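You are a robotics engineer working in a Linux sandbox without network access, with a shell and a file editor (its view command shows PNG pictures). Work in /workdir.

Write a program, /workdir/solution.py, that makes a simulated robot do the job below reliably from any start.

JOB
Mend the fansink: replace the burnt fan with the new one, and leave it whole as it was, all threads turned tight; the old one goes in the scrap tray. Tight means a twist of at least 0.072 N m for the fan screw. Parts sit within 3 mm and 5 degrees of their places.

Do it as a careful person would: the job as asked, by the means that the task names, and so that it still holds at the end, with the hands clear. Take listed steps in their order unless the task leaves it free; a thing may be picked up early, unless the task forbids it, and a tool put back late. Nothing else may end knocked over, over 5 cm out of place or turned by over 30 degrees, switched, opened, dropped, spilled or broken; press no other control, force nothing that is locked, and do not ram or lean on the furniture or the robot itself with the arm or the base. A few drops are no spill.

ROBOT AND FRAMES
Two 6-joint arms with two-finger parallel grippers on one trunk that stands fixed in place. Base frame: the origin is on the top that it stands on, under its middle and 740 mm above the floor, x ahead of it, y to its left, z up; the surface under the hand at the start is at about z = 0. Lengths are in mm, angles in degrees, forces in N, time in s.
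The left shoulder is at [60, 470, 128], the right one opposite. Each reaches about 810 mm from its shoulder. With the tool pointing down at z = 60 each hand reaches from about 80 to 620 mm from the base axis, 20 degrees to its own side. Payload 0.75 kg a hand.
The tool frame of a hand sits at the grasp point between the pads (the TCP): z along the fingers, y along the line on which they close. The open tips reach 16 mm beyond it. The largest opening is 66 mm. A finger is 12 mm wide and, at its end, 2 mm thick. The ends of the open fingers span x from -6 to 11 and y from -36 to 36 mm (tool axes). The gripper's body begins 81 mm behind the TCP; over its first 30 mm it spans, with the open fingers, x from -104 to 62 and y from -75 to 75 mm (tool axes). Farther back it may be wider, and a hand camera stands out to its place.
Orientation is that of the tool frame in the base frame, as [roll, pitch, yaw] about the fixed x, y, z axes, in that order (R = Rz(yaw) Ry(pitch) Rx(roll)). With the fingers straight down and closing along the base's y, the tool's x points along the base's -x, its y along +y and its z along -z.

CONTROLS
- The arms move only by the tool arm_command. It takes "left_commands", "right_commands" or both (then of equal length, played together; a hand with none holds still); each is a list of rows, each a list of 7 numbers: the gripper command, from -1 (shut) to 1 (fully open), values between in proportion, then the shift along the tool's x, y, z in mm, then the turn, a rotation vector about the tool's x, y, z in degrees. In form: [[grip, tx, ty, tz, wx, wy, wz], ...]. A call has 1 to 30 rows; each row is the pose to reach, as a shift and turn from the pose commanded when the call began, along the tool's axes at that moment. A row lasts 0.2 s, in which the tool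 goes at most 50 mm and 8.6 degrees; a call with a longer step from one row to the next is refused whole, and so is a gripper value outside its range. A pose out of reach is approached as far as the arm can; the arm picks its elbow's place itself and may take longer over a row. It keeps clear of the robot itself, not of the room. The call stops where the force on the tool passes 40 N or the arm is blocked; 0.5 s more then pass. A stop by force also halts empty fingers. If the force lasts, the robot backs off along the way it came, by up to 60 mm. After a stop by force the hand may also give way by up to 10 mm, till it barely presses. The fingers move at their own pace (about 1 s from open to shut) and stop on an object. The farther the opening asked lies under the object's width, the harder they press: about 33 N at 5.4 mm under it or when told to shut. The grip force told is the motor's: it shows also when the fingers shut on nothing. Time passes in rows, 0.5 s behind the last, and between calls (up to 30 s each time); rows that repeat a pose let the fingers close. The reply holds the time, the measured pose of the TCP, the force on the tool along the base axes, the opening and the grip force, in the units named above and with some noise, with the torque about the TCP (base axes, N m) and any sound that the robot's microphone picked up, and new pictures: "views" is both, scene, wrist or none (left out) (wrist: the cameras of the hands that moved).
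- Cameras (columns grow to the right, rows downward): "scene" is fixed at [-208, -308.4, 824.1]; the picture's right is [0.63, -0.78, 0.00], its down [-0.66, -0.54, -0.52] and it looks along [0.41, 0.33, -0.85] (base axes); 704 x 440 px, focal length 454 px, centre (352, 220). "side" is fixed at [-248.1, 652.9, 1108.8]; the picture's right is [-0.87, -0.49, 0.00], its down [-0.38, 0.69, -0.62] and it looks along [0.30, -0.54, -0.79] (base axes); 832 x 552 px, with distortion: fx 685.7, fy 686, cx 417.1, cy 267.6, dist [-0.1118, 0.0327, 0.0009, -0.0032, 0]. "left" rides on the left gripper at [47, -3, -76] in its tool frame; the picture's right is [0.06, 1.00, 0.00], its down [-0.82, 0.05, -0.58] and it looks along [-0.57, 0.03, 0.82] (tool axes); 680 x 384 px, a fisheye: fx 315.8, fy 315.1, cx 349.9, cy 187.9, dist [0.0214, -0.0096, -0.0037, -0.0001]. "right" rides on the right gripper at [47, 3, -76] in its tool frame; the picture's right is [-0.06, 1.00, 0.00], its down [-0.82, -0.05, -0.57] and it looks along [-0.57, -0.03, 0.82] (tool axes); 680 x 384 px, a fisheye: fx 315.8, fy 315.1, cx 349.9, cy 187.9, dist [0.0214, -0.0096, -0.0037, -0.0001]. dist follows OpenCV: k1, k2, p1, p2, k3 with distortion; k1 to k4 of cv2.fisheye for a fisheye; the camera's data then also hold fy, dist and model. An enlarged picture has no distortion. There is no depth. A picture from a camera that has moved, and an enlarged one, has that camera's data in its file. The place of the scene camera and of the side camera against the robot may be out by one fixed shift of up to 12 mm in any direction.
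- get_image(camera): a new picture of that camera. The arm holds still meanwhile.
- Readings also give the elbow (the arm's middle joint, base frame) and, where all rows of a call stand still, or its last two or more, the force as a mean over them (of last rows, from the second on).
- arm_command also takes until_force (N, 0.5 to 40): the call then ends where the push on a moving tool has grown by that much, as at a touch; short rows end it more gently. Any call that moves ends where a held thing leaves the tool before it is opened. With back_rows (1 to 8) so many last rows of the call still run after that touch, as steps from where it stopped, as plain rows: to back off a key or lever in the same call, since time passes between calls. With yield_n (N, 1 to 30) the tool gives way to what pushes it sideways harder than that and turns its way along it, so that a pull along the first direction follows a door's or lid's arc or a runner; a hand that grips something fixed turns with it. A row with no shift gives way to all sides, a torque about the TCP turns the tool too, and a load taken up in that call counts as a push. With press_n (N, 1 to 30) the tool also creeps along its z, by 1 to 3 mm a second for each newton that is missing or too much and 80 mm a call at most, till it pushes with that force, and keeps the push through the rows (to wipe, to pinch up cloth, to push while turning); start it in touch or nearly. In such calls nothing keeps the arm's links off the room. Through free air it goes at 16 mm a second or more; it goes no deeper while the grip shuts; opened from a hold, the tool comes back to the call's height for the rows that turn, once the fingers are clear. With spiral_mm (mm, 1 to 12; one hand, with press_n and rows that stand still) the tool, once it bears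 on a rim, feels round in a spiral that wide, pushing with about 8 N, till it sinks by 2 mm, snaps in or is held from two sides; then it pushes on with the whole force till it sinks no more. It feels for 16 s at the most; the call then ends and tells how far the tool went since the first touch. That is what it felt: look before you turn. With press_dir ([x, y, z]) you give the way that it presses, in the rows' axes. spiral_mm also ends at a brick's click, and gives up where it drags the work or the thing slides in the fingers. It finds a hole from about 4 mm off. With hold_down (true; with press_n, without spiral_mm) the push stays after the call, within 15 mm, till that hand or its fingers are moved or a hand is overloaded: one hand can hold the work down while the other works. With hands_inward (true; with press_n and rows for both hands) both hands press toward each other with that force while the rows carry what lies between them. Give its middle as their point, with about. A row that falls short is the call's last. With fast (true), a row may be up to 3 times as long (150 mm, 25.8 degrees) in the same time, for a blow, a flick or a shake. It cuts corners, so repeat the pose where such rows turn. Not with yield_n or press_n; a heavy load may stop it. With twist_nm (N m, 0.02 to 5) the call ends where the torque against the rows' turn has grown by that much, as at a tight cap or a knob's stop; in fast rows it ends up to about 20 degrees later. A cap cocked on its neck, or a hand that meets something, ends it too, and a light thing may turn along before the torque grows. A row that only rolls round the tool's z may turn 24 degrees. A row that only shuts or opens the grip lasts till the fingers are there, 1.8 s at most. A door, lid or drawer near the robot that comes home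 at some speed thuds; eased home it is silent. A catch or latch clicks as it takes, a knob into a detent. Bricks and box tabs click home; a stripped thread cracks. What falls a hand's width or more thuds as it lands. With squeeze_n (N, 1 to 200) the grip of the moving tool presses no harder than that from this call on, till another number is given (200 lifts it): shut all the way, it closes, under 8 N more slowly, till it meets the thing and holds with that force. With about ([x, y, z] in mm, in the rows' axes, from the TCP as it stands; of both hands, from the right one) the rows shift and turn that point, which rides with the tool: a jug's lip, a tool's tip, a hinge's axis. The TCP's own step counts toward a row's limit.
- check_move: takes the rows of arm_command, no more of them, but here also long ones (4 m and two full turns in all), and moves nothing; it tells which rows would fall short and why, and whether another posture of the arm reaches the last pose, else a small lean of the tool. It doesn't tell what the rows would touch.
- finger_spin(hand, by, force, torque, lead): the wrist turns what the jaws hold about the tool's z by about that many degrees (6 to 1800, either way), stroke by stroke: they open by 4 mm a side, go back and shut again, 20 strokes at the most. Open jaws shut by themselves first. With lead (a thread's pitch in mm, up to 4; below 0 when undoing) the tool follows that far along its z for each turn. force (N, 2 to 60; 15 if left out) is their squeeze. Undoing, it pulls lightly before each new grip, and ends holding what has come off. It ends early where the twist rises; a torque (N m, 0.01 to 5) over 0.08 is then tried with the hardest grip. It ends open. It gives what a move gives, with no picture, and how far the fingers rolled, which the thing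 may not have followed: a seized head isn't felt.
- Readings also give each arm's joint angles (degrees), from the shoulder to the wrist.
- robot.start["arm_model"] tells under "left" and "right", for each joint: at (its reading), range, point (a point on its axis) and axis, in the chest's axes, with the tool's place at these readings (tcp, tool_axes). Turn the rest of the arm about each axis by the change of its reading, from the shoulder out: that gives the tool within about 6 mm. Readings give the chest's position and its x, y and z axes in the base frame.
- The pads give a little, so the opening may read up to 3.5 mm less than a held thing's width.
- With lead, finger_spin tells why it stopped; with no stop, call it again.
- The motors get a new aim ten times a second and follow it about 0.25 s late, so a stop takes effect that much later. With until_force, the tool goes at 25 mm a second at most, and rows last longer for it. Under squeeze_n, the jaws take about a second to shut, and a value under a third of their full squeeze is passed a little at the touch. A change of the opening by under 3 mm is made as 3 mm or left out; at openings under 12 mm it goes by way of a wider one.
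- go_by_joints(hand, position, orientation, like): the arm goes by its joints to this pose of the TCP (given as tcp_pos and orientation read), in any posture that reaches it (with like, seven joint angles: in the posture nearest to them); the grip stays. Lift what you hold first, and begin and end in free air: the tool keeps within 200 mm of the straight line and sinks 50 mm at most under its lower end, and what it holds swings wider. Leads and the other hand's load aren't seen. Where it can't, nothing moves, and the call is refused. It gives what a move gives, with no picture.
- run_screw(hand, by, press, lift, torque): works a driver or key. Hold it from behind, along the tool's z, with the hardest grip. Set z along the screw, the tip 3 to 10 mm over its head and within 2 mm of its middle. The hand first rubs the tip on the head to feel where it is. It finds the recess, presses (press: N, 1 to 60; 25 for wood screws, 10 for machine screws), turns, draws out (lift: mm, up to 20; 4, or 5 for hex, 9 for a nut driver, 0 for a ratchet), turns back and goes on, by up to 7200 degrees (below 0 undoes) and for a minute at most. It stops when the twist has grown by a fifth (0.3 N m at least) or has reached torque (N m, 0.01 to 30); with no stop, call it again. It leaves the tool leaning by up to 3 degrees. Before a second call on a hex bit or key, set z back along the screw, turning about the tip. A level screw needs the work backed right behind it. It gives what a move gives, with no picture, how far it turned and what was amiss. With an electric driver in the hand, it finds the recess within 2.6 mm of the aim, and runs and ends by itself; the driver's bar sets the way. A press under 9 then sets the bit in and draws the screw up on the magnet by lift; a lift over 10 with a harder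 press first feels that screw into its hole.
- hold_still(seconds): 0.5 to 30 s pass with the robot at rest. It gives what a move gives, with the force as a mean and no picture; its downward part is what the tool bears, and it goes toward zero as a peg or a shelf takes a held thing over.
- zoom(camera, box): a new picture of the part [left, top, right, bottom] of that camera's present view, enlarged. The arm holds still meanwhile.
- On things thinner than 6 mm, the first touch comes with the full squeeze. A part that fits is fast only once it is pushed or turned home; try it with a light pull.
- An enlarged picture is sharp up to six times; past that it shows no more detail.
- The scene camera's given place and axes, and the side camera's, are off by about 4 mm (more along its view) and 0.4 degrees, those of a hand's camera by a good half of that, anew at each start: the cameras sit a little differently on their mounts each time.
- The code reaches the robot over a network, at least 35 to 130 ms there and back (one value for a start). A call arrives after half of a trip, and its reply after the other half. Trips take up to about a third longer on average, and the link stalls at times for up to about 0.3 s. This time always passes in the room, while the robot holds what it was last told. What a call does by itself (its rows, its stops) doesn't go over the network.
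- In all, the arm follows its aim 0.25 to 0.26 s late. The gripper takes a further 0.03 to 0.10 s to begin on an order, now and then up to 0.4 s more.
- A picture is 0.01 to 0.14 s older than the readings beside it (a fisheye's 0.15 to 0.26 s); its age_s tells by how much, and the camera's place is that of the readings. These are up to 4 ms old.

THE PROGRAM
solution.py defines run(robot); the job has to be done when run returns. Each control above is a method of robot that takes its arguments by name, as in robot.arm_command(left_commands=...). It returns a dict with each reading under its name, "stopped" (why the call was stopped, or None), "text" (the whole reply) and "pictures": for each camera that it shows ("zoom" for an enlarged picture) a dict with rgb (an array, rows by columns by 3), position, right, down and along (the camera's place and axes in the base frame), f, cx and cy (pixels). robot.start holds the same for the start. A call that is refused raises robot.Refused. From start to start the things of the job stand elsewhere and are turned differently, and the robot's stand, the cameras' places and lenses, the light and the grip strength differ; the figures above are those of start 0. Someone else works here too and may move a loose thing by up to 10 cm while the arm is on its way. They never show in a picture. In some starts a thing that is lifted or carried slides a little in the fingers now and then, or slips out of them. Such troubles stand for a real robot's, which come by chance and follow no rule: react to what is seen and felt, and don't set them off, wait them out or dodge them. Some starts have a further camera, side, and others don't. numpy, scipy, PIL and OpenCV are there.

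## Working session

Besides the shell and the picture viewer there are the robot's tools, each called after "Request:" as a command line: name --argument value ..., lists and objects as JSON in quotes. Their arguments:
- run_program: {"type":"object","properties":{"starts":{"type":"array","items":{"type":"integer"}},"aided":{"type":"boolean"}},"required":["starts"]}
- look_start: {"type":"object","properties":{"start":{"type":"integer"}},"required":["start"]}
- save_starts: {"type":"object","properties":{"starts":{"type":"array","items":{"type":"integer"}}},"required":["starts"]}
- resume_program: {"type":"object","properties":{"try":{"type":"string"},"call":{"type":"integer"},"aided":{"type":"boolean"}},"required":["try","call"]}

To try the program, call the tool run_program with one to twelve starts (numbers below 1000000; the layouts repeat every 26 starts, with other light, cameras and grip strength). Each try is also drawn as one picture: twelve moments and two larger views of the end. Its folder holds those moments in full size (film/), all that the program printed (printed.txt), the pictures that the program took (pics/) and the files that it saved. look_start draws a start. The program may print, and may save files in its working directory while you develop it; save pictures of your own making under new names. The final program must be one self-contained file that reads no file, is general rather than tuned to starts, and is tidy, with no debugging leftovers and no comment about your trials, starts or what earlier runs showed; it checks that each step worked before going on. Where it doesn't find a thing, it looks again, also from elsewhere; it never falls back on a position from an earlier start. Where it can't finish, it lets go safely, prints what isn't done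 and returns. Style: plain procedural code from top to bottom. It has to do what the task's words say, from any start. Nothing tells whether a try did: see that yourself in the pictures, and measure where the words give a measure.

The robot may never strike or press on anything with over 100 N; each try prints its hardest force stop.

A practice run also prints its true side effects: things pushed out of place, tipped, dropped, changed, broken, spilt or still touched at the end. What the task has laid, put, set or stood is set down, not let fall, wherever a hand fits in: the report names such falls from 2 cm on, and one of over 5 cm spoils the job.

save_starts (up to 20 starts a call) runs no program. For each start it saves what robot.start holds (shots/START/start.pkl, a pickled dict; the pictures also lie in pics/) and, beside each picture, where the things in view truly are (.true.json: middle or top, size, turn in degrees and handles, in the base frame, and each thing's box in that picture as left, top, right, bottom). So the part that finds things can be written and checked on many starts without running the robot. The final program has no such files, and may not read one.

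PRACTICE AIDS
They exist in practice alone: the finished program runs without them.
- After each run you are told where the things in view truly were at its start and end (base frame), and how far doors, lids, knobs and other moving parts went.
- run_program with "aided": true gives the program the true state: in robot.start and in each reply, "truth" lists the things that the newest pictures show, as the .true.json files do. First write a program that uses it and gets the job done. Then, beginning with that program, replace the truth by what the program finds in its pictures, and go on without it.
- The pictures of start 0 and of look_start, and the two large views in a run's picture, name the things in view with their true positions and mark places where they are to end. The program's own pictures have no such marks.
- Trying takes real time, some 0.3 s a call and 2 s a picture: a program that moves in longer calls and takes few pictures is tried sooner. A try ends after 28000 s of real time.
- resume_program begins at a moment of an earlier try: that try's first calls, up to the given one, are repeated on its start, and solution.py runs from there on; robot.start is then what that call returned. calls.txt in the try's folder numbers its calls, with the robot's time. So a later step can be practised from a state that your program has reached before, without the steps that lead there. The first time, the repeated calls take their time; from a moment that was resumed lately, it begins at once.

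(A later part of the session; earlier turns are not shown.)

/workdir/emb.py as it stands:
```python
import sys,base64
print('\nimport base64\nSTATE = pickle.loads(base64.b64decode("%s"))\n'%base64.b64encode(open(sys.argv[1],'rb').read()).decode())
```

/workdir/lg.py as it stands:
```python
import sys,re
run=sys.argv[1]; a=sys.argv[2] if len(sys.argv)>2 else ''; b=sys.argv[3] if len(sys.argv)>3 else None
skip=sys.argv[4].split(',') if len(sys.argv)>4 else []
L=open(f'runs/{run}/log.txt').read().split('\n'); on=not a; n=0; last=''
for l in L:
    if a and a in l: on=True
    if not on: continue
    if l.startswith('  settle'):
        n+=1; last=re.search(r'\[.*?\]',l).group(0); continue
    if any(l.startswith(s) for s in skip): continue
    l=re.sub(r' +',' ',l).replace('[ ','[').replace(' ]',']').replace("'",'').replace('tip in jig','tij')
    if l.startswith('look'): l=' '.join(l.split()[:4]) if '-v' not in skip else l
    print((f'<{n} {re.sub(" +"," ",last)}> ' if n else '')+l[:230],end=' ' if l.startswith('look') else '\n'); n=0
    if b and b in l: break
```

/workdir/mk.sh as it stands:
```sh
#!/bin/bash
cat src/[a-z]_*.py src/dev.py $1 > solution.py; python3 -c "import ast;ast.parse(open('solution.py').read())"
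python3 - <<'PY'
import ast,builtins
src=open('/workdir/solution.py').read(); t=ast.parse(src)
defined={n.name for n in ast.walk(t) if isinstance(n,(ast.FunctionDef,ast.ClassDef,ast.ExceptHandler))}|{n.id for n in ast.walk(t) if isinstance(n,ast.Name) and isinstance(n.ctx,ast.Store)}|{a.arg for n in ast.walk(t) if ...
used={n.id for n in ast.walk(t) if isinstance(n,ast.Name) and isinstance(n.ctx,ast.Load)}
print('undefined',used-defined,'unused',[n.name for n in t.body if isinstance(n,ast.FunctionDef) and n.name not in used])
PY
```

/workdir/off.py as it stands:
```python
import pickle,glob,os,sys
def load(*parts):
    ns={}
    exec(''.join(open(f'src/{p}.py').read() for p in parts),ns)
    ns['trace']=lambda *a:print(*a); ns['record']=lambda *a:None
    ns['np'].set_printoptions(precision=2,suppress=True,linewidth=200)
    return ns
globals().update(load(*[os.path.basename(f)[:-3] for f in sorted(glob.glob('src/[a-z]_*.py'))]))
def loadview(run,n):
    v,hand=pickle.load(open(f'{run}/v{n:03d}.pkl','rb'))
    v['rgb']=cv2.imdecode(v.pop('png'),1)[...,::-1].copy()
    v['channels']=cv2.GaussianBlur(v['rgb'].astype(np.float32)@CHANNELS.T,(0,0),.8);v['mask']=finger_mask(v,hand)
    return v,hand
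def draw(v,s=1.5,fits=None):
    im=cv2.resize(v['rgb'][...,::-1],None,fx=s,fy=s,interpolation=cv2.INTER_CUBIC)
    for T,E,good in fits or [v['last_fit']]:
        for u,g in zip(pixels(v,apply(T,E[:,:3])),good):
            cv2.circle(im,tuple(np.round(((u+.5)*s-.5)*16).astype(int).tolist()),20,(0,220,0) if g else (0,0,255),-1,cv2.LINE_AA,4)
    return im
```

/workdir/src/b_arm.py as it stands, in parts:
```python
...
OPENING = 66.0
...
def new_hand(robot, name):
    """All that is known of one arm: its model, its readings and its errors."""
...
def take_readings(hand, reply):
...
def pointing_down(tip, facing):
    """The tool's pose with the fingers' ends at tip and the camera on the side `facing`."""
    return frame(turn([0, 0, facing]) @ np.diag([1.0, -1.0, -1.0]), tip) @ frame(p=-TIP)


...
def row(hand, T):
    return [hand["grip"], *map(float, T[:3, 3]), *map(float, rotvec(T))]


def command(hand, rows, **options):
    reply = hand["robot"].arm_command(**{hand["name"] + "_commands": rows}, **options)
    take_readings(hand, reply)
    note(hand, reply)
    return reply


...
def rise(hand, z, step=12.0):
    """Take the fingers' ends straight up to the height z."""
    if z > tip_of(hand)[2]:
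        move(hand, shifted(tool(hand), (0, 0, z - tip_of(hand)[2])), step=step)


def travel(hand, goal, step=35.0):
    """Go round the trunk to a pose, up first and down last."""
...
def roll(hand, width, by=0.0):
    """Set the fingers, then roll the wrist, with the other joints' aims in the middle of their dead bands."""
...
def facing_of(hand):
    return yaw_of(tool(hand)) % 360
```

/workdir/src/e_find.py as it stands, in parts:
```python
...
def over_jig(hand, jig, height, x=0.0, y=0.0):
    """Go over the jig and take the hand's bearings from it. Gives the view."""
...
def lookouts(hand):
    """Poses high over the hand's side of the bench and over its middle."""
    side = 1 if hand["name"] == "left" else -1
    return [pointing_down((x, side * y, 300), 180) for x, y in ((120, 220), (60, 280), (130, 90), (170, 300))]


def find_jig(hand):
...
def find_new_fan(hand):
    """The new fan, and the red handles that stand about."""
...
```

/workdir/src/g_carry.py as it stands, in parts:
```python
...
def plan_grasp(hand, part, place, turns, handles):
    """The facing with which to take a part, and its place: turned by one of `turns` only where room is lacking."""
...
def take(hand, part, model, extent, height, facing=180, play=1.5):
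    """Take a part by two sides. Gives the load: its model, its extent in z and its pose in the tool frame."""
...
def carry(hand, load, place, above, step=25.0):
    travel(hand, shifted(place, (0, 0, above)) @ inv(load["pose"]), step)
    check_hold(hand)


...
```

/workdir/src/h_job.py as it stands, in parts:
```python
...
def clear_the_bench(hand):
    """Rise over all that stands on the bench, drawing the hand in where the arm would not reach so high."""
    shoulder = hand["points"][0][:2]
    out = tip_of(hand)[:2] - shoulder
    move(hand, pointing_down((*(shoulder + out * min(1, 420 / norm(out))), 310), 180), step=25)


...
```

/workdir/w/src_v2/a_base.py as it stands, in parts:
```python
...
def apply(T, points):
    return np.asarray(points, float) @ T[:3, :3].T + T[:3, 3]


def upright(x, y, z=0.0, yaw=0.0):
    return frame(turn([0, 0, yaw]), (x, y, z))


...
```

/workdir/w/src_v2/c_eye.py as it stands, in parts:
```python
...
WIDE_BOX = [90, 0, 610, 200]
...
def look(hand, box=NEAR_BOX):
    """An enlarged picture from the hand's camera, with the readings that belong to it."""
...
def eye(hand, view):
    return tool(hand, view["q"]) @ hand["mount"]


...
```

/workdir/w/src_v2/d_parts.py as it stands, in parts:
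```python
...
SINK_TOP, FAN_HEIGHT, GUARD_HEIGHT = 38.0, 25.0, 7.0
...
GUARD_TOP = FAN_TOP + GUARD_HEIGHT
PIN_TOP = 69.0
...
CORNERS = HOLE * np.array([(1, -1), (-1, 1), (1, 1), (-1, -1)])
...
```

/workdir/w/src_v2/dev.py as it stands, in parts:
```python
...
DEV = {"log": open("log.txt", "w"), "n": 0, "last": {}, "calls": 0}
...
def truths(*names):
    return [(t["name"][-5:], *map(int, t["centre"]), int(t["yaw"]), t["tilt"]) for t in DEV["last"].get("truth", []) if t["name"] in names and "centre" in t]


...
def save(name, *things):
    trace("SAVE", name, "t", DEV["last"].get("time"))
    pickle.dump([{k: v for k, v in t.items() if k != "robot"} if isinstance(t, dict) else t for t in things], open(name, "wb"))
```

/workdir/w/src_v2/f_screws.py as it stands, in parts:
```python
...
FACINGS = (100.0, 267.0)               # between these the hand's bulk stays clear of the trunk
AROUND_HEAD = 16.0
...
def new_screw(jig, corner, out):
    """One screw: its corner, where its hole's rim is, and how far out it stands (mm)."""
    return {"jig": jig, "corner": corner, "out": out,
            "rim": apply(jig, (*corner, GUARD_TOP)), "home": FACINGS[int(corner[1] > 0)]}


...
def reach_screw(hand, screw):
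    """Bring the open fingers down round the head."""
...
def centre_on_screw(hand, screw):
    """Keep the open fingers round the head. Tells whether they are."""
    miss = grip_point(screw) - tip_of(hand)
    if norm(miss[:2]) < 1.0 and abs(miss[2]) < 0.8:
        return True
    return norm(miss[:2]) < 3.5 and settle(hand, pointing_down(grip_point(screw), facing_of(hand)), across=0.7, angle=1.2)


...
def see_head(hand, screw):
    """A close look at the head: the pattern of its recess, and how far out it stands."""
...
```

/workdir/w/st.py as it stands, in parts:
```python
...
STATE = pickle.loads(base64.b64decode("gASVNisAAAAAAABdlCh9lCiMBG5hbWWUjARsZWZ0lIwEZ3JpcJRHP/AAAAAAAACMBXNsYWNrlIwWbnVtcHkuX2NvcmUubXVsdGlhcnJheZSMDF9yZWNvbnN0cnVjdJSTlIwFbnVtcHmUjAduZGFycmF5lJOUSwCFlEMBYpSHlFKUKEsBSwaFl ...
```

```bash
cd /workdir && python3 lg.py 022_start10 "" "xxxx" mount,locate,NOTE,guard,look,head | grep "^stroke\|^alike\|> stroke\|SAVE" | sed 's/<[^>]*> //; s/miss \[[^]]*\]//; s/(screw, //g' | cut -c1-100 | awk '/^alike/{printf " %s",$0;next}{printf "\n%s",$0}' | head -70; grep -n "" runs/022_start10/calls.txt | tail -4
```

```text
stroke -32.0 True  w 7.3 33.6 [85, -26, 54, -90, 0), 134, -75, 54, -59, 0)] alike 0.35
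stroke -165.6 True  w 7.3 32.8 [85, -26, 54, -90, 0), 134, -75, 54, 107, 0)]
stroke -165.6 True  w 7.3 33.1 [85, -25, 54, -90, 0), 135, -74, 55, -89, 0)]
stroke -165.6 True  w 7.5 33.1 [85, -26, 54, -90, 0), 134, -75, 55, 74, 0)]
stroke -165.6 True  w 7.3 33.6 [85, -26, 54, -90, 0), 134, -75, 55, -120, 0)]
stroke -165.6 True  w 7.5 33.1 [86, -26, 54, -90, 0), 134, -75, 56, 45, 0)]
stroke -165.6 True  w 7.3 32.9 [85, -26, 54, -90, 0), 134, -75, 56, -152, 0)]
stroke -165.6 True  w 7.8 32.8 [85, -26, 54, -90, 0), 134, -75, 57, 13, 0)]
stroke -165.6 True  w 7.8 33.1 [85, -26, 54, -90, 0), 134, -75, 57, 178, 0)]
stroke -165.6 True  w 7.8 32.8 [86, -26, 54, -90, 0), 135, -75, 57, -17, 0)]
stroke -165.6 True  w 7.8 33.4 [86, -26, 54, -90, 0), 135, -75, 59, 148, 1)]
stroke -32.0 True  w 7.3 33.1 [86, -26, 54, -67, 0), 135, -75, 57, 149, 0)] alike 0.56
stroke -165.6 True  w 7.3 32.7 [85, -26, 55, 98, 0), 135, -75, 57, 149, 0)]
stroke -165.6 True  w 7.8 32.7 [85, -26, 55, -97, 0), 135, -75, 57, 149, 0)]
stroke -165.6 True  w 7.3 33.4 [85, -26, 55, 68, 0), 135, -75, 57, 149, 0)]
stroke -165.6 True  w 7.5 32.6 [86, -25, 55, -127, 0), 135, -75, 57, 149, 0)]
stroke -165.6 True  w 7.5 33.2 [86, -25, 56, 37, 0), 134, -75, 57, 149, 0)]
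stroke -165.6 True  w 7.3 32.8 [85, -26, 56, -158, 0), 134, -75, 57, 150, 0)]
stroke -165.6 True  w 7.8 33.3 [86, -26, 57, 7, 0), 135, -75, 57, 150, 0)]
stroke -165.6 True  w 7.8 33.1 [86, -26, 57, 170, 0), 135, -75, 57, 149, 0)]
stroke -165.6 True  w 7.8 32.8 [86, -26, 57, -25, 0), 135, -75, 57, 150, 0)]
stroke -165.6 True  w 7.8 32.6 [86, -26, 58, 144, 1), 135, -75, 57, 150, 0)]
SAVE s1.pkl t 230.0
SAVE s2.pkl t 298.9
SAVE s3.pkl t 366.7
SAVE s4.pkl t 434.3
stroke 155.56 True  w 7.8 33.5 [85, -25, 57, 144, 0), 134, -74, 57, -17, 0)]
stroke 155.56 True  w 7.8 32.9 [85, -25, 57, 144, 0), 134, -74, 57, -172, 0)]
stroke 155.56 True  w 7.8 32.8 [85, -25, 57, 144, 0), 134, -74, 57, 34, 0)]
stroke 155.56 True  w 7.8 32.9 [85, -25, 57, 144, 0), 134, -74, 56, -120, 0)]
stroke 155.56 True  w 7.3 33.0 [85, -25, 57, 144, 0), 134, -74, 56, 84, 0)]
stroke 155.56 True  w 7.5 32.8 [85, -25, 57, 144, 0), 134, -74, 55, -70, 0)]
stroke 155.56 True  w 7.3 33.1 [86, -25, 57, 144, 0), 135, -74, 55, 134, 0)]
stroke 155.56 True  w 7.3 33.3 [86, -26, 57, 144, 0), 134, -75, 55, -19, 0)]
stroke 155.56 True  w 7.8 33.5 [86, -25, 57, 144, 0), 134, -74, 54, -174, 0)]
stroke 32.0 True  w 7.3 32.9 [86, -25, 57, 144, 0), 135, -74, 54, 155, 0)] alike 0.07
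stroke 32.0 True  w 7.3 32.3 [86, -25, 57, 144, 0), 135, -74, 54, 124, 0)] alike -0.11
stroke 32.0 True  w 7.3 33.4 [86, -25, 57, 144, 0), 135, -74, 54, 93, 0)] alike 0.28
stroke 32.0 True  w 7.5 33.0 [86, -25, 57, 144, 0), 135, -75, 54, 74, 0)] alike 0.14
stroke 32.0 True  w 7.3 32.9 [86, -25, 57, 144, 0), 134, -75, 54, 59, 0)] alike 0.14
stroke 32.0 True  w 7.3 33.1 [86, -25, 57, 144, 0), 134, -75, 54, 58, 0)] alike 0.95
stroke 32.0 True  w 7.3 32.3 [86, -25, 57, 144, 0), 134, -75, 54, 57, 0)] alike 0.96
stroke 155.56 True  w 7.8 33.0 [86, -25, 57, -11, 0), 134, -74, 54, 57, 0)]
stroke 155.56 True  w 7.8 33.2 [85, -25, 57, -167, 1), 134, -74, 55, 58, 0)]
stroke 155.56 True  w 7.8 33.3 [85, -25, 56, 39, 0), 134, -74, 54, 58, 0)]
stroke 155.56 True  w 7.5 33.2 [85, -25, 56, -115, 0), 134, -74, 54, 58, 0)]
stroke 155.56 True  w 7.5 33.0 [85, -25, 56, 91, 1), 134, -74, 55, 58, 1)]
stroke 155.56 True  w 7.5 33.3 [85, -25, 55, -63, 1), 134, -74, 55, 58, 1)]
stroke 155.56 True  w 7.3 33.3 [85, -25, 55, 142, 1), 134, -74, 55, 58, 1)]
stroke 155.56 True  w 7.5 33.3 [85, -25, 55, -10, 1), 134, -74, 55, 58, 1)]
stroke 155.56 True  w 7.3 32.9 [85, -25, 54, -165, 1), 134, -74, 55, 58, 1)]
stroke 32.0 True  w 7.3 32.9 [85, -25, 54, 164, 0), 134, -74, 54, 58, 0)] alike 0.49
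stroke 32.0 True  w 7.5 33.2 [86, -25, 54, 136, 0), 134, -75, 54, 57, 0)] alike 0.45
stroke 32.0 True  w 7.3 32.6 [86, -25, 54, 128, 0), 134, -75, 54, 57, 0)] alike 0.76
stroke 32.0 True  w 7.3 32.6 [86, -25, 54, 127, 0), 134, -75, 54, 57, 0)] alike 0.99528:528 672.9 s hold_still
529:529 673.0 s zoom
530:530 674.5 s arm_command
531:531 677.2 s arm_command
```

```bash
cd /workdir && cat > x7.py <<'E'

def screw_yaws():
    return [(t["centre"][0], t["yaw"]) for t in DEV["last"].get("truth", []) if t["name"] == "fan screw"]


def squeeze_test(hand, jig, corners):
    for corner in corners:
        screw = new_screw(jig, corner, 0.0)
        reach_screw(hand, screw)
        see_head(hand, screw)
        for squeeze in (6, 9, 12, 15, 18, 21, 24, 28, 200):
            command(hand, [row(hand, np.eye(4))], squeeze_n=squeeze)
            before = see_head(hand, screw)[0]
            home = screw["home"]
            if home != FACINGS[0]:
                roll(hand, AROUND_HEAD, 25)
            centre_on_screw(hand, screw)
            roll(hand, 0, 0)
            command(hand, [row(hand, np.eye(4))] * 6)
            roll(hand, 0, -25)
            force = DEV["last"][hand["name"] + "_gripper_force"]
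            roll(hand, AROUND_HEAD, facing_of(hand) - home)
            after = see_head(hand, screw)[0]
            print("corner", corner, "squeeze", squeeze, "force", force, "alike", round(float(after @ before), 2), screw_yaws())
            if after @ before < 0.75:
                break
        command(hand, [row(hand, np.eye(4))], squeeze_n=200)
        rise(hand, GUARD_TOP + 20, step=5)


def run(robot):
    left, right, jig, corners = STATE
    right["robot"] = robot
    take_readings(right, robot.start)
    right["slack"] = np.zeros(6)
    over_jig(right, jig, 110)
    squeeze_test(right, jig, corners)
E
python3 emb.py runs/022_start10/s4.pkl > w/st.py; ./mk.sh "w/st.py x7.py"; grep -n "" runs/022_start10/calls.txt | sed -n 8,22p; grep -n "^look\|^jig" runs/022_start10/log.txt | head -6 | cut -c1-100
```

```text
undefined {'base64'} unused ['run', 'run']
8:8 9.2 s zoom
9:9 12.2 s arm_command
10:10 13.3 s hold_still
11:11 13.4 s zoom
12:12 14.7 s arm_command
13:13 15.8 s hold_still
14:14 15.9 s zoom
15:15 18.4 s arm_command
16:16 21.5 s arm_command
17:17 22.6 s hold_still
18:18 22.6 s zoom
19:19 23.7 s arm_command
20:20 24.5 s arm_command
21:21 25.4 s arm_command
22:22 26.2 s arm_command
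4:look 1 t 5.1 left tip [120.04 223.08 301.7 ] facing -179.8 w 66.0
7:look 2 t 8.0 right tip [ 118.54 -220.23  301.9 ] facing -179.9 w 66.0
11:look 3 t 12.2 right tip [ 98.08 -37.7  117.7 ] facing 179.9 w 66.0
13:jig 1.0 [102.06 -43.89  -1.74]
15:look 4 t 14.7 right tip [102.62 -44.71  92.83] facing -179.97 w 66.0
22:look 5 t 21.5 right tip [125.88 -67.8   78.9 ] facing 100.37 w 15.6
```

Request:
resume_program --try "022_start10" --call 531 --aided true

```text
start 10: the program ran to its end; ended at 893 s after 196 calls; force stops 0; side effects: none; picture: runs/024_start10/film.png
truly, at the start (base frame, mm): server heat sink middle [110.0, -50.0, 39.0], turned -90.0 degrees; new fan middle [134.0, -285.0, 13.0], turned -27.0 degrees; finger guard middle [110.0, -50.0, 66.0], turned -90.0 degrees; fan screw middle [85.0, -26.0, 54.0], turned -90.0 degrees; fan screw middle [134.0, -75.0, 54.0], turned -90.0 degrees; burnt fan middle [110.0, -50.0, 51.0], turned -90.0 degrees; scrap tray top [72.0, 170.0, 4.0], turned -60.0 degrees; cold plate leaflet middle [349.0, -267.0, 133.0], turned 93.0 degrees; fansink leaflet middle [303.0, 244.0, 133.0], turned -94.0 degrees; short cross screwdriver middle [-10.0, -283.0, 69.0], turned -90.0 degrees; scrap tray middle [72.0, 170.0, 18.0], turned -60.0 degrees; dust cap middle [535.0, 121.0, 10.0], turned 90.0 degrees; dust cap middle [535.0, 179.0, 10.0], turned 90.0 degrees; hose fitting middle [615.0, 126.0, 23.0], turned 90.0 degrees; copper base plate middle [580.0, -210.0, 9.0], turned 90.0 degrees; manifold block middle [580.0, -355.0, 8.0], turned 90.0 degrees
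truly, at the end (base frame, mm): server heat sink middle [110.0, -50.0, 39.0], turned -90.0 degrees; new fan middle [110.0, -50.0, 51.0], turned -90.0 degrees; finger guard middle [110.0, -50.0, 66.0], turned -90.0 degrees; fan screw middle [85.0, -26.0, 54.0], turned 147.0 degrees; fan screw middle [135.0, -74.0, 54.0], turned 86.0 degrees; burnt fan middle [75.0, 171.0, 17.0], turned -90.0 degrees; scrap tray top [72.0, 170.0, 4.0], turned -60.0 degrees; scrap tray middle [72.0, 170.0, 18.0], turned -60.0 degrees; fansink leaflet middle [303.0, 244.0, 133.0], turned -94.0 degrees; short cross screwdriver middle [-10.0, -283.0, 69.0], turned -90.0 degrees; cold plate leaflet middle [349.0, -267.0, 133.0], turned 93.0 degrees
corner [ 24.5 -24.5] squeeze 6 force 22.6 alike 0.94 [(85.0, 128.0), (134.0, 58.0)]
corner [ 24.5 -24.5] squeeze 9 force 16.3 alike 0.98 [(85.0, 128.0), (135.0, 59.0)]
corner [ 24.5 -24.5] squeeze 12 force 14.5 alike 0.98 [(85.0, 128.0), (135.0, 59.0)]
corner [ 24.5 -24.5] squeeze 15 force 21.3 alike 0.98 [(85.0, 128.0), (135.0, 60.0)]
corner [ 24.5 -24.5] squeeze 18 force 23.8 alike 0.95 [(86.0, 128.0), (135.0, 60.0)]
corner [ 24.5 -24.5] squeeze 21 force 19.4 alike 0.96 [(85.0, 128.0), (134.0, 60.0)]
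corner [ 24.5 -24.5] squeeze 24 force 26.5 alike 0.95 [(85.0, 127.0), (134.0, 61.0)]
corner [ 24.5 -24.5] squeeze 28 force 28.4 alike 0.89 [(85.0, 128.0), (134.0, 61.0)]
corner [ 24.5 -24.5] squeeze 200 force 33.0 alike 0.05 [(85.0, 128.0), (134.0, 85.0)]
corner [-24.5  24.5] squeeze 6 force 7.3 alike 0.99 [(85.0, 128.0), (134.0, 85.0)]
corner [-24.5  24.5] squeeze 9 force 13.4 alike 0.99 [(85.0, 128.0), (134.0, 85.0)]
corner [-24.5  24.5] squeeze 12 force 11.0 alike 0.99 [(85.0, 128.0), (134.0, 85.0)]
corner [-24.5  24.5] squeeze 15 force 20.2 alike 0.99 [(85.0, 129.0), (134.0, 85.0)]
corner [-24.5  24.5] squeeze 18 force 22.6 alike 0.98 [(85.0, 129.0), (135.0, 86.0)]
corner [-24.5  24.5] squeeze 21 force 26.6 alike 0.48 [(85.0, 147.0), (135.0, 86.0)]
```

```bash
cd /workdir && cat x7.py > x8.py && cat >> x8.py <<'E'


def run(robot):
    left, right = new_hand(robot, "left"), new_hand(robot, "right")
    clear_the_bench(left)
    clear_the_bench(right)
    travel(left, lookouts(left)[0])
    jig = find_jig(right)
    over_jig(right, jig, 95)
    squeeze_test(right, jig, CORNERS[:2])
E
./mk.sh x8.py
```

```text
undefined {'STATE'} unused ['run', 'run', 'run']
```

Request:
run_program --starts '[10]' --aided true

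```text
start 10: the program ran to its end; ended at 103 s after 90 calls; force stops 0; side effects: none; picture: runs/025_start10/film.png
truly, at the start (base frame, mm): server heat sink middle [110.0, -50.0, 39.0], turned -90.0 degrees; new fan middle [134.0, -285.0, 13.0], turned -27.0 degrees; finger guard middle [110.0, -50.0, 66.0], turned -90.0 degrees; fan screw middle [85.0, -26.0, 54.0], turned -90.0 degrees; fan screw middle [134.0, -75.0, 54.0], turned -90.0 degrees; burnt fan middle [110.0, -50.0, 51.0], turned -90.0 degrees; scrap tray top [72.0, 170.0, 4.0], turned -60.0 degrees; cold plate leaflet middle [349.0, -267.0, 133.0], turned 93.0 degrees; fansink leaflet middle [303.0, 244.0, 133.0], turned -94.0 degrees; short cross screwdriver middle [-10.0, -283.0, 69.0], turned -90.0 degrees; scrap tray middle [72.0, 170.0, 18.0], turned -60.0 degrees; dust cap middle [535.0, 121.0, 10.0], turned 90.0 degrees; dust cap middle [535.0, 179.0, 10.0], turned 90.0 degrees; hose fitting middle [615.0, 126.0, 23.0], turned 90.0 degrees; copper base plate middle [580.0, -210.0, 9.0], turned 90.0 degrees; manifold block middle [580.0, -355.0, 8.0], turned 90.0 degrees
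truly, at the end (base frame, mm): server heat sink middle [110.0, -50.0, 39.0], turned -90.0 degrees; new fan middle [134.0, -285.0, 13.0], turned -27.0 degrees; finger guard middle [110.0, -50.0, 66.0], turned -90.0 degrees; fan screw middle [85.0, -26.0, 54.0], turned -69.0 degrees; fan screw middle [135.0, -75.0, 54.0], turned -83.0 degrees; burnt fan middle [110.0, -50.0, 51.0], turned -90.0 degrees; scrap tray top [72.0, 170.0, 4.0], turned -60.0 degrees; scrap tray middle [72.0, 170.0, 18.0], turned -60.0 degrees; short cross screwdriver middle [-10.0, -283.0, 69.0], turned -90.0 degrees; fansink leaflet middle [303.0, 244.0, 133.0], turned -94.0 degrees; cold plate leaflet middle [349.0, -267.0, 133.0], turned 93.0 degrees
corner [ 24.5 -24.5] squeeze 6 force 19.1 alike 0.69 [(86.0, -90.0), (134.0, -83.0)]
corner [-24.5  24.5] squeeze 6 force 13.8 alike 0.98 [(86.0, -90.0), (135.0, -83.0)]
corner [-24.5  24.5] squeeze 9 force 12.6 alike 0.99 [(86.0, -89.0), (135.0, -83.0)]
corner [-24.5  24.5] squeeze 12 force 11.3 alike 0.99 [(85.0, -89.0), (135.0, -83.0)]
corner [-24.5  24.5] squeeze 15 force 20.5 alike 0.62 [(85.0, -69.0), (135.0, -83.0)]
```

```bash
cd /workdir && for r in runs/02[023]_start*; do echo -n "${r#runs/} $(grep "^stroke" $r/log.txt | head -1 | sed 's/.* w [0-9.]* //; s/ \[.*//') | "; done; echo; grep -h "^NOTE" runs/02[023]_start*/log.txt | grep -iv "None \[\"[a-z]* joints allow a turn about the tool's z of: \[[0-9., -]*\]\"\]" | sed 's/.* w [0-9.]* //' | cut -c1-120 | sort | uniq -c; awk '$2>=316.8 && $2<=318' runs/023_start41/calls.txt; python3 lg.py 023_start41 "SAVE s2" "SAVE s3" mount,locate | cut -c1-100 | head -30
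```

```text
020_start0 32.9 | 020_start10 33.4 | 020_start11 20.5 | 020_start12 20.5 | 020_start13 32.5 | 020_start16 33.0 | 020_start17 27.9 | 020_start2 32.7 | 020_start4 25.1 | 020_start7 30.1 | 020_start8 22.0 | 020_start9 32.9 | 022_start1 33.0 | 022_start10 33.6 | 022_start13 32.8 | 022_start19 27.7 | 022_start2 33.1 | 022_start21 32.9 | 022_start22 29.8 | 022_start23 30.4 | 022_start24 25.4 | 022_start25 28.1 | 022_start3 32.8 | 022_start6 33.5 | 023_start31 33.4 | 023_start32 32.8 | 023_start37 23.8 | 023_start38 33.0 | 023_start40 32.7 | 023_start41 32.7 | 023_start45 33.2 | 023_start46 29.7 | 023_start49 32.7 | 
    420 None ['stops so far: 1, the hardest at 40 N']
      2 stopped in row 23 (right hand): the force on the tool changed by as much as was asked; the commanded pose now lies on th
      1 stopped in row 3 (left hand): the force on the tool passed its limit at 40 N (the readings are from after the stop); the
      1 stopped in row 30 (right hand): the held thing left the tool; the commanded pose is now the measured one ["right joints 
      1 stopped in row 5 (right hand): the held thing left the tool; the commanded pose is now the measured one ["right joints a
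248 316.9 s arm_command
SAVE s2.pkl t 316.9
NOTE t 319.9 right tip [116.95 -7.53 92.19] w 16.0 None ["right joints allow a turn about the tools 
look 25 t 319.9 NOTE t 322.9 right tip [117.07 -7.93 90.49] w 65.6 None ["right joints allow a turn 
NOTE t 325.7 right tip [120.91 -222.93 300.59] w 65.6 None ["right joints allow a turn about the too
look 26 t 325.7 seek new fan 0.94 [108.54 -209.04 3.43] 15.23
NOTE t 329.8 right tip [109.03 -208.88 84.6] w 65.6 None ["right joints allow a turn about the tools
look 27 t 329.8 closely fan_edges 0.98 [110.53 -207.43 1.16] 14.7
blades [0.92, 0.0, 0.05, 0.05]
plan 194.7 0 14.7
NOTE t 332.3 right tip [108.7 -208.45 83.61] w 65.6 None ["right joints allow a turn about the tools
NOTE t 334.1 right tip [111.17 -206.53 37.82] w 65.6 None ["right joints allow a turn about the tool
look 28 t 334.1 take 0.91 [0.76 0.23 -0.48 -0. -0.01 -0.02]
<1 [ 2.04 -0.06 -5.74]> NOTE t 336.1 right tip [112.72 -206.13 35.82] w 65.6 None ["right joints all
<1 [ 0.5 -0.55 -4.13]> NOTE t 336.8 right tip [113.1 -205.42 33.6] w 65.6 None ["right joints allow 
<1 [ 0.12 -1.27 -1.91]> NOTE t 337.6 right tip [113.07 -206.86 31.85] w 65.6 None ["right joints all
<2 [ 0.15 0.18 -18.17]> NOTE t 338.4 right tip [113.65 -207.89 28.19] w 65.6 None ["right joints all
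<1 [ -0.42 1.2 -14.51]> NOTE t 339.1 right tip [113.35 -207.56 25.73] w 65.6 None ["right joints all
<1 [ -0.13 0.87 -12.05]> NOTE t 339.9 right tip [113.63 -206.84 23.31] w 65.6 None ["right joints al
<1 [-0.41 0.16 -9.63]> NOTE t 340.6 right tip [113.43 -206.39 20.71] w 65.6 None ["right joints allo
<1 [-0.21 -0.29 -7.03]> NOTE t 341.6 right tip [113.24 -206.7 17.78] w 65.6 None ["right joints allo
<1 [-0.02 0.02 -4.1 ]> NOTE t 342.4 right tip [113.42 -206.07 15.78] w 65.6 None ["right joints allo
<1 [-0.2 -0.61 -2.09]> NOTE t 343.1 right tip [113.34 -206.12 14.08] w 65.6 None ["right joints allo
<1 [-0.12 -0.56 -0.4 ]> NOTE t 344.5 right tip [113.26 -206.45 14.07] w 59.0 None ["right joints all
look 29 t 344.5 load 0.83 [-0.06 0.13 -0.06 0.23 -0.3 0.09] [(w fan, 95, -197, 13, -79, 0), (guard, 
NOTE t 347.7 right tip [111.9 -211.53 95.45] w 59.0 None ["right joints allow a turn about the tools
NOTE t 350.0 right tip [115.58 -11.25 90.63] w 59.0 None ["right joints allow a turn about the tools
look 30 t 350.0 load 0.79 [0.08 -0.03 -0.13 0.03 0.17 -0.02] [(w fan, 107, -1, 90, -90, 0), (guard, 
<1 [ 2.82 -0.38 -5.75]> NOTE t 352.0 right tip [119.07 -8.71 88.87] w 59.0 None ["right joints allow
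<1 [-0.39 -1.97 -4.17]> NOTE t 352.8 right tip [119.28 -8.76 87.88] w 59.0 None ["right joints allow
<1 [-0.6 -1.94 -3.18]> NOTE t 353.8 right tip [119.07 -9.71 86.25] w 59.0 None ["right joints allow 
```

```bash
cd /workdir && for r in 020_start11 020_start12 020_start8 023_start37 020_start4 022_start24; do echo; echo "== $r"; grep "^stroke\|^alike\|SAVE s1" runs/$r/log.txt | sed 's/miss \[[^]]*\]//; s/(.screw., //g' | awk '/^alike/{printf " %s",$0;next}{printf "\n%s",$0}' | grep -A1 "stroke -32" | grep -v "^--" | cut -c1-110; done
```

```text
== 020_start11
stroke -32.0 True  w 7.6 20.5 [85, 24, 54, -90, 0), 134, -25, 54, -74, 0)] alike 0.21
stroke -165.6 True  w 8.0 21.3 [85, 24, 54, -90, 0), 134, -25, 54, 90, 0)]
stroke -32.0 True  w 7.6 21.4 [85, 24, 54, -67, 0), 134, -25, 57, 129, 0)] alike 0.49
stroke -165.6 True  w 7.6 20.7 [85, 24, 55, 97, 0), 134, -25, 57, 129, 0)]

== 020_start12
stroke -32.0 True  w 7.7 20.5 [86, 24, 54, -90, 0), 135, -24, 54, -74, 0)] alike 0.46
stroke -165.6 True  w 7.9 21.0 [86, 25, 54, -90, 0), 135, -24, 54, 87, 0)]
stroke -32.0 True  w 7.4 20.3 [85, 24, 54, -68, 0), 134, -25, 57, 118, 0)] alike 0.63
stroke -165.6 True  w 7.7 21.5 [85, 24, 54, 96, 0), 134, -25, 57, 118, 0)]

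== 020_start8
stroke -32.0 True  w 7.6 22.0 [135, -24, 54, -71, 0)] alike 0.51
stroke -165.6 True  w 7.8 21.6 [134, -25, 54, 93, 0)]
stroke -32.0 True  w 7.6 22.1 [85, 24, 54, -65, 0), 135, -25, 57, 134, 0)] alike 0.49
stroke -165.6 True  w 7.6 21.8 [85, 24, 54, 99, 0), 134, -25, 57, 133, 0)]

== 023_start37
stroke -32.0 True  w 7.6 23.8 [85, 24, 54, -90, 0), 134, -25, 54, -74, 0)] alike 0.64
stroke -165.6 True  w 7.9 23.1 [86, 24, 54, -90, 0), 134, -25, 54, 90, 0)]
stroke -32.0 True  w 7.6 22.7 [85, 24, 54, -67, 0), 134, -24, 57, 132, 0)] alike 0.5
stroke -165.6 True  w 7.6 22.7 [85, 24, 55, 97, 1), 134, -25, 57, 132, 1)]

== 020_start4
stroke -32.0 True  w 7.5 25.1 [135, -24, 54, -77, 0)] alike 0.66
stroke -32.0 True  w 7.8 25.2 [135, -25, 54, -45, 0)] alike 0.29
stroke -165.6 True  w 7.7 24.8 [135, -25, 54, 113, 0)]
stroke -32.0 True  w 7.5 24.9 [85, 24, 54, -70, 0)] alike 0.45
stroke -165.6 True  w 7.7 24.9 [85, 25, 54, 95, 0)]

== 022_start24
stroke -32.0 True  w 7.6 25.4 [86, 24, 54, -90, 0), 135, -24, 54, -74, 0)] alike 0.55
stroke -165.6 True  w 8.0 24.8 [86, 24, 54, -90, 0), 135, -25, 54, 90, 0)]
stroke -32.0 True  w 7.6 25.2 [86, 25, 54, -66, 0), 135, -24, 57, 127, 0)] alike 0.43
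stroke -165.6 True  w 7.6 25.6 [85, 24, 54, 98, 0), 135, -24, 57, 128, 0)]
```

```bash
cd /workdir && cat > x9.py <<'E'

def run(robot):
    left, right, jig, corners, guard = STATE
    hand = right
    hand["robot"] = robot
    take_readings(hand, robot.start)
    hand["slack"] = np.zeros(6)
    over_jig(hand, jig, 95)
    roll(hand, OPENING)
    fan, handles = find_new_fan(hand)
    facing, place = plan_grasp(hand, fan, jig @ upright(0, 0, SINK_TOP), (90, -90, 180), handles)
    load = take(hand, fan, fan_edges, (0, FAN_HEIGHT), 13, facing)
    rise(hand, PIN_TOP + 28)
    save("held.pkl", left, right, jig, corners, guard, place, load["pose"])
    print("held at", DEV["last"]["time"])
E
cat > x10.py <<'E'

def run(robot):
    left, right, jig, corners, guard, place, pose = STATE
    hand = right
    hand["robot"] = robot
    take_readings(hand, robot.start)
    load = {"model": fan_edges, "top": FAN_HEIGHT, "bottom": 0, "pose": pose}
    carry(hand, load, place @ upright(*DROP), 42)
    roll(hand, OPENING)
    robot.hold_still(seconds=1.5)
    rise(hand, 130)
    travel(hand, pointing_down(apply(jig, (0, -60, 170)), 180))
    look(hand, WIDE_BOX)
    print(truths("new fan"))
    save("dropped.pkl", left, right, jig, corners, guard)
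    print("at", DEV["last"]["time"])
E
python3 emb.py runs/023_start41/s2.pkl > w/st.py; ./mk.sh "w/st.py x9.py"
```

```text
undefined {'base64'} unused ['run', 'run']
```

Request:
resume_program --try "023_start41" --call 248 --aided true

```text
start 41: the program ran to its end; ended at 347 s after 27 calls; force stops 0; side effects: fc fan is still touched; picture: runs/026_start41/film.png
truly, at the start (base frame, mm): server heat sink middle [110.0, 0.0, 39.0], turned -90.0 degrees; new fan middle [95.0, -197.0, 13.0], turned -79.0 degrees; finger guard middle [110.0, 0.0, 66.0], turned -90.0 degrees; fan screw middle [134.0, -25.0, 54.0], turned -90.0 degrees; burnt fan middle [110.0, 0.0, 51.0], turned -90.0 degrees; scrap tray top [7.0, 257.0, 4.0], turned -106.0 degrees; cold plate leaflet middle [336.0, -210.0, 133.0], turned 90.0 degrees; fansink leaflet middle [284.0, 320.0, 133.0], turned -97.0 degrees; copper base plate middle [580.0, -160.0, 9.0], turned 90.0 degrees; hex driver middle [602.0, 340.0, 69.0], turned 90.0 degrees; manifold block middle [580.0, -305.0, 8.0], turned 90.0 degrees; scrap tray middle [7.0, 257.0, 18.0], turned -106.0 degrees; short cross screwdriver middle [-10.0, -233.0, 69.0], turned -90.0 degrees; hose fitting middle [615.0, 176.0, 23.0], turned 90.0 degrees; hose fitting middle [615.0, 224.0, 23.0], turned 90.0 degrees; fibre gasket middle [685.0, -160.0, 18.0], turned 90.0 degrees
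truly, at the end (base frame, mm): server heat sink middle [110.0, 0.0, 39.0], turned -90.0 degrees; new fan middle [95.0, -200.0, 97.0], turned -78.0 degrees; finger guard middle [9.0, 255.0, 33.0], turned -90.0 degrees; fan screw middle [34.0, 232.0, 24.0], turned 153.0 degrees; burnt fan middle [9.0, 255.0, 17.0], turned -90.0 degrees; scrap tray top [7.0, 257.0, 4.0], turned -106.0 degrees; short cross screwdriver middle [-10.0, -233.0, 69.0], turned -90.0 degrees; fansink leaflet middle [284.0, 320.0, 133.0], turned -97.0 degrees; cold plate leaflet middle [336.0, -210.0, 133.0], turned 90.0 degrees; scrap tray middle [7.0, 257.0, 18.0], turned -106.0 degrees
held at 347.4
```

```bash
cd /workdir && tail -2 runs/026_start41/calls.txt; head -2 runs/026_start41/calls.txt; python3 emb.py runs/026_start41/held.pkl > w/st.py; cat > drop.sh <<'E'
#!/bin/bash
echo "DROP = ($1, $2, 0, $3)" > w/drop.py; ./mk.sh "w/st.py w/drop.py x10.py" >/dev/null
E
chmod +x drop.sh; ./drop.sh 5 -68 10
```

```text
274 345.3 s zoom
275 347.4 s arm_command
1 1.2 s arm_command
2 2.8 s arm_command
```

Request:
resume_program --try "026_start41" --call 275 --aided true

```text
start 41: the program ran to its end; ended at 356 s after 7 calls; force stops 0; side effects: none; picture: runs/027_start41/film.png
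truly, at the start (base frame, mm): server heat sink middle [110.0, 0.0, 39.0], turned -90.0 degrees; new fan middle [95.0, -197.0, 13.0], turned -79.0 degrees; finger guard middle [110.0, 0.0, 66.0], turned -90.0 degrees; fan screw middle [134.0, -25.0, 54.0], turned -90.0 degrees; burnt fan middle [110.0, 0.0, 51.0], turned -90.0 degrees; scrap tray top [7.0, 257.0, 4.0], turned -106.0 degrees; cold plate leaflet middle [336.0, -210.0, 133.0], turned 90.0 degrees; fansink leaflet middle [284.0, 320.0, 133.0], turned -97.0 degrees; copper base plate middle [580.0, -160.0, 9.0], turned 90.0 degrees; hex driver middle [602.0, 340.0, 69.0], turned 90.0 degrees; manifold block middle [580.0, -305.0, 8.0], turned 90.0 degrees; scrap tray middle [7.0, 257.0, 18.0], turned -106.0 degrees; short cross screwdriver middle [-10.0, -233.0, 69.0], turned -90.0 degrees; hose fitting middle [615.0, 176.0, 23.0], turned 90.0 degrees; hose fitting middle [615.0, 224.0, 23.0], turned 90.0 degrees; fibre gasket middle [685.0, -160.0, 18.0], turned 90.0 degrees
truly, at the end (base frame, mm): server heat sink middle [110.0, 0.0, 39.0], turned -90.0 degrees; new fan middle [129.0, -101.0, 30.0], turned -91.0 degrees; finger guard middle [9.0, 255.0, 33.0], turned -90.0 degrees; fan screw middle [-15.0, 280.0, 24.0], turned 132.0 degrees; fan screw middle [34.0, 232.0, 24.0], turned 153.0 degrees; burnt fan middle [9.0, 255.0, 17.0], turned -90.0 degrees; scrap tray top [7.0, 257.0, 4.0], turned -106.0 degrees; short cross screwdriver middle [-10.0, -233.0, 69.0], turned -90.0 degrees; fansink leaflet middle [284.0, 320.0, 133.0], turned -97.0 degrees; scrap tray middle [7.0, 257.0, 18.0], turned -106.0 degrees; cold plate leaflet middle [336.0, -210.0, 133.0], turned 90.0 degrees
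[('w fan', 129, -101, 30, -91, 90)]
at 355.3
```

```bash
cd /workdir && ./drop.sh -5 -50 -5
```

```text
(no output)
```

Request:
resume_program --try "026_start41" --call 275 --aided true

```text
start 41: the program ran to its end; ended at 356 s after 7 calls; force stops 0; side effects: none; picture: runs/028_start41/film.png
truly, at the start (base frame, mm): server heat sink middle [110.0, 0.0, 39.0], turned -90.0 degrees; new fan middle [95.0, -197.0, 13.0], turned -79.0 degrees; finger guard middle [110.0, 0.0, 66.0], turned -90.0 degrees; fan screw middle [134.0, -25.0, 54.0], turned -90.0 degrees; burnt fan middle [110.0, 0.0, 51.0], turned -90.0 degrees; scrap tray top [7.0, 257.0, 4.0], turned -106.0 degrees; cold plate leaflet middle [336.0, -210.0, 133.0], turned 90.0 degrees; fansink leaflet middle [284.0, 320.0, 133.0], turned -97.0 degrees; copper base plate middle [580.0, -160.0, 9.0], turned 90.0 degrees; hex driver middle [602.0, 340.0, 69.0], turned 90.0 degrees; manifold block middle [580.0, -305.0, 8.0], turned 90.0 degrees; scrap tray middle [7.0, 257.0, 18.0], turned -106.0 degrees; short cross screwdriver middle [-10.0, -233.0, 69.0], turned -90.0 degrees; hose fitting middle [615.0, 176.0, 23.0], turned 90.0 degrees; hose fitting middle [615.0, 224.0, 23.0], turned 90.0 degrees; fibre gasket middle [685.0, -160.0, 18.0], turned 90.0 degrees
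truly, at the end (base frame, mm): server heat sink middle [110.0, 0.0, 39.0], turned -90.0 degrees; new fan middle [106.0, -120.0, 13.0], turned 92.0 degrees; finger guard middle [9.0, 255.0, 33.0], turned -90.0 degrees; fan screw middle [-15.0, 280.0, 24.0], turned 132.0 degrees; fan screw middle [34.0, 232.0, 24.0], turned 153.0 degrees; burnt fan middle [9.0, 255.0, 17.0], turned -90.0 degrees; scrap tray top [7.0, 257.0, 4.0], turned -106.0 degrees; short cross screwdriver middle [-10.0, -233.0, 69.0], turned -90.0 degrees; fansink leaflet middle [284.0, 320.0, 133.0], turned -97.0 degrees; scrap tray middle [7.0, 257.0, 18.0], turned -106.0 degrees; cold plate leaflet middle [336.0, -210.0, 133.0], turned 90.0 degrees
[('w fan', 106, -120, 13, 92, 180)]
at 355.1
```

```bash
cd /workdir && ./drop.sh 3 -32 4
```

```text
(no output)
```

Request:
resume_program --try "026_start41" --call 275 --aided true

```text
start 41: the program ran to its end; ended at 357 s after 7 calls; force stops 0; side effects: none; picture: runs/029_start41/film.png
truly, at the start (base frame, mm): server heat sink middle [110.0, 0.0, 39.0], turned -90.0 degrees; new fan middle [95.0, -197.0, 13.0], turned -79.0 degrees; finger guard middle [110.0, 0.0, 66.0], turned -90.0 degrees; fan screw middle [134.0, -25.0, 54.0], turned -90.0 degrees; burnt fan middle [110.0, 0.0, 51.0], turned -90.0 degrees; scrap tray top [7.0, 257.0, 4.0], turned -106.0 degrees; cold plate leaflet middle [336.0, -210.0, 133.0], turned 90.0 degrees; fansink leaflet middle [284.0, 320.0, 133.0], turned -97.0 degrees; copper base plate middle [580.0, -160.0, 9.0], turned 90.0 degrees; hex driver middle [602.0, 340.0, 69.0], turned 90.0 degrees; manifold block middle [580.0, -305.0, 8.0], turned 90.0 degrees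; scrap tray middle [7.0, 257.0, 18.0], turned -106.0 degrees; short cross screwdriver middle [-10.0, -233.0, 69.0], turned -90.0 degrees; hose fitting middle [615.0, 176.0, 23.0], turned 90.0 degrees; hose fitting middle [615.0, 224.0, 23.0], turned 90.0 degrees; fibre gasket middle [685.0, -160.0, 18.0], turned 90.0 degrees
truly, at the end (base frame, mm): server heat sink middle [110.0, 0.0, 39.0], turned -90.0 degrees; new fan middle [98.0, -78.0, 29.0], turned -101.0 degrees; finger guard middle [9.0, 255.0, 33.0], turned -90.0 degrees; fan screw middle [-15.0, 280.0, 24.0], turned 132.0 degrees; fan screw middle [34.0, 232.0, 24.0], turned 153.0 degrees; burnt fan middle [9.0, 255.0, 17.0], turned -90.0 degrees; scrap tray top [7.0, 257.0, 4.0], turned -106.0 degrees; short cross screwdriver middle [-10.0, -233.0, 69.0], turned -90.0 degrees; fansink leaflet middle [284.0, 320.0, 133.0], turned -97.0 degrees; scrap tray middle [7.0, 257.0, 18.0], turned -106.0 degrees; cold plate leaflet middle [336.0, -210.0, 133.0], turned 90.0 degrees
[('w fan', 98, -78, 29, -101, 41)]
at 355.5
```

```bash
cd /workdir && ./drop.sh 2 -14 2
```

```text
(no output)
```

Request:
resume_program --try "026_start41" --call 275 --aided true

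```text
start 41: the program ran to its end; ended at 357 s after 7 calls; force stops 0; side effects: none; picture: runs/030_start41/film.png
truly, at the start (base frame, mm): server heat sink middle [110.0, 0.0, 39.0], turned -90.0 degrees; new fan middle [95.0, -197.0, 13.0], turned -79.0 degrees; finger guard middle [110.0, 0.0, 66.0], turned -90.0 degrees; fan screw middle [134.0, -25.0, 54.0], turned -90.0 degrees; burnt fan middle [110.0, 0.0, 51.0], turned -90.0 degrees; scrap tray top [7.0, 257.0, 4.0], turned -106.0 degrees; cold plate leaflet middle [336.0, -210.0, 133.0], turned 90.0 degrees; fansink leaflet middle [284.0, 320.0, 133.0], turned -97.0 degrees; copper base plate middle [580.0, -160.0, 9.0], turned 90.0 degrees; hex driver middle [602.0, 340.0, 69.0], turned 90.0 degrees; manifold block middle [580.0, -305.0, 8.0], turned 90.0 degrees; scrap tray middle [7.0, 257.0, 18.0], turned -106.0 degrees; short cross screwdriver middle [-10.0, -233.0, 69.0], turned -90.0 degrees; hose fitting middle [615.0, 176.0, 23.0], turned 90.0 degrees; hose fitting middle [615.0, 224.0, 23.0], turned 90.0 degrees; fibre gasket middle [685.0, -160.0, 18.0], turned 90.0 degrees
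truly, at the end (base frame, mm): server heat sink middle [110.0, 0.0, 39.0], turned -90.0 degrees; new fan middle [117.0, -21.0, 65.0], turned -93.0 degrees; finger guard middle [9.0, 255.0, 33.0], turned -90.0 degrees; fan screw middle [-15.0, 280.0, 24.0], turned 132.0 degrees; fan screw middle [34.0, 232.0, 24.0], turned 153.0 degrees; burnt fan middle [9.0, 255.0, 17.0], turned -90.0 degrees; scrap tray top [7.0, 257.0, 4.0], turned -106.0 degrees; short cross screwdriver middle [-10.0, -233.0, 69.0], turned -90.0 degrees; fansink leaflet middle [284.0, 320.0, 133.0], turned -97.0 degrees; scrap tray middle [7.0, 257.0, 18.0], turned -106.0 degrees; cold plate leaflet middle [336.0, -210.0, 133.0], turned 90.0 degrees
[('w fan', 117, -21, 65, -93, 32)]
at 355.9
```

```bash
cd /workdir && ./drop.sh 2 -3 1
```

```text
(no output)
```

Request:
resume_program --try "026_start41" --call 275 --aided true

```text
start 41: the program ran to its end; ended at 357 s after 7 calls; force stops 0; side effects: none; picture: runs/031_start41/film.png
truly, at the start (base frame, mm): server heat sink middle [110.0, 0.0, 39.0], turned -90.0 degrees; new fan middle [95.0, -197.0, 13.0], turned -79.0 degrees; finger guard middle [110.0, 0.0, 66.0], turned -90.0 degrees; fan screw middle [134.0, -25.0, 54.0], turned -90.0 degrees; burnt fan middle [110.0, 0.0, 51.0], turned -90.0 degrees; scrap tray top [7.0, 257.0, 4.0], turned -106.0 degrees; cold plate leaflet middle [336.0, -210.0, 133.0], turned 90.0 degrees; fansink leaflet middle [284.0, 320.0, 133.0], turned -97.0 degrees; copper base plate middle [580.0, -160.0, 9.0], turned 90.0 degrees; hex driver middle [602.0, 340.0, 69.0], turned 90.0 degrees; manifold block middle [580.0, -305.0, 8.0], turned 90.0 degrees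; scrap tray middle [7.0, 257.0, 18.0], turned -106.0 degrees; short cross screwdriver middle [-10.0, -233.0, 69.0], turned -90.0 degrees; hose fitting middle [615.0, 176.0, 23.0], turned 90.0 degrees; hose fitting middle [615.0, 224.0, 23.0], turned 90.0 degrees; fibre gasket middle [685.0, -160.0, 18.0], turned 90.0 degrees
truly, at the end (base frame, mm): server heat sink middle [110.0, 0.0, 39.0], turned -90.0 degrees; new fan middle [120.0, -17.0, 51.0], turned -78.0 degrees; finger guard middle [9.0, 255.0, 33.0], turned -90.0 degrees; fan screw middle [-15.0, 280.0, 24.0], turned 132.0 degrees; fan screw middle [34.0, 232.0, 24.0], turned 153.0 degrees; burnt fan middle [9.0, 255.0, 17.0], turned -90.0 degrees; scrap tray top [7.0, 257.0, 4.0], turned -106.0 degrees; short cross screwdriver middle [-10.0, -233.0, 69.0], turned -90.0 degrees; fansink leaflet middle [284.0, 320.0, 133.0], turned -97.0 degrees; scrap tray middle [7.0, 257.0, 18.0], turned -106.0 degrees; cold plate leaflet middle [336.0, -210.0, 133.0], turned 90.0 degrees
[('w fan', 120, -17, 51, -78, 0)]
at 355.9
```

```bash
cd /workdir && cat > t66.py <<'E'
from off import *
ims=[]
for r in (27,28,29,30,31):
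    v,h=loadview(f'runs/0{r}_start41',1)
    im=v['rgb'][...,::-1]; print(im.shape)
    H,W=im.shape[:2]
    ims.append(cv2.resize(im[:,W//4:3*W//4],(520,400)))
v,h=loadview('runs/026_start41',3); ims.append(cv2.resize(v['rgb'][...,::-1],(520,400)))
cv2.imwrite('w/a.png',np.vstack([np.hstack(ims[:3]),np.hstack(ims[3:])]))
E
python3 t66.py
```

```text
(680, 680, 3)
(680, 680, 3)
(680, 680, 3)
(680, 680, 3)
(680, 680, 3)
```

```bash
cd /workdir && cat > t66.py <<'E'
from off import *
ims=[]
for r in (27,28,29,30,31):
    v,h=loadview(f'runs/0{r}_start41',1)
    im=v['rgb'][...,::-1]; print(v['f'],v['centre'],end=' ')
    ims.append(cv2.resize(im[150:500,165:515],(500,500),interpolation=cv2.INTER_CUBIC))
v,h=loadview('runs/026_start41',3); ims.append(cv2.resize(v['rgb'][...,::-1],(500,500))); print(v['f'])
cv2.imwrite('w/a.png',np.vstack([np.hstack(ims[:3]),np.hstack(ims[3:])]))
E
python3 t66.py
```

```text
264.5 [339.1 456. ] 264.5 [339.1 456. ] 264.5 [339.1 456. ] 264.5 [339.1 456. ] 264.5 [339.1 456. ] 445.0
```

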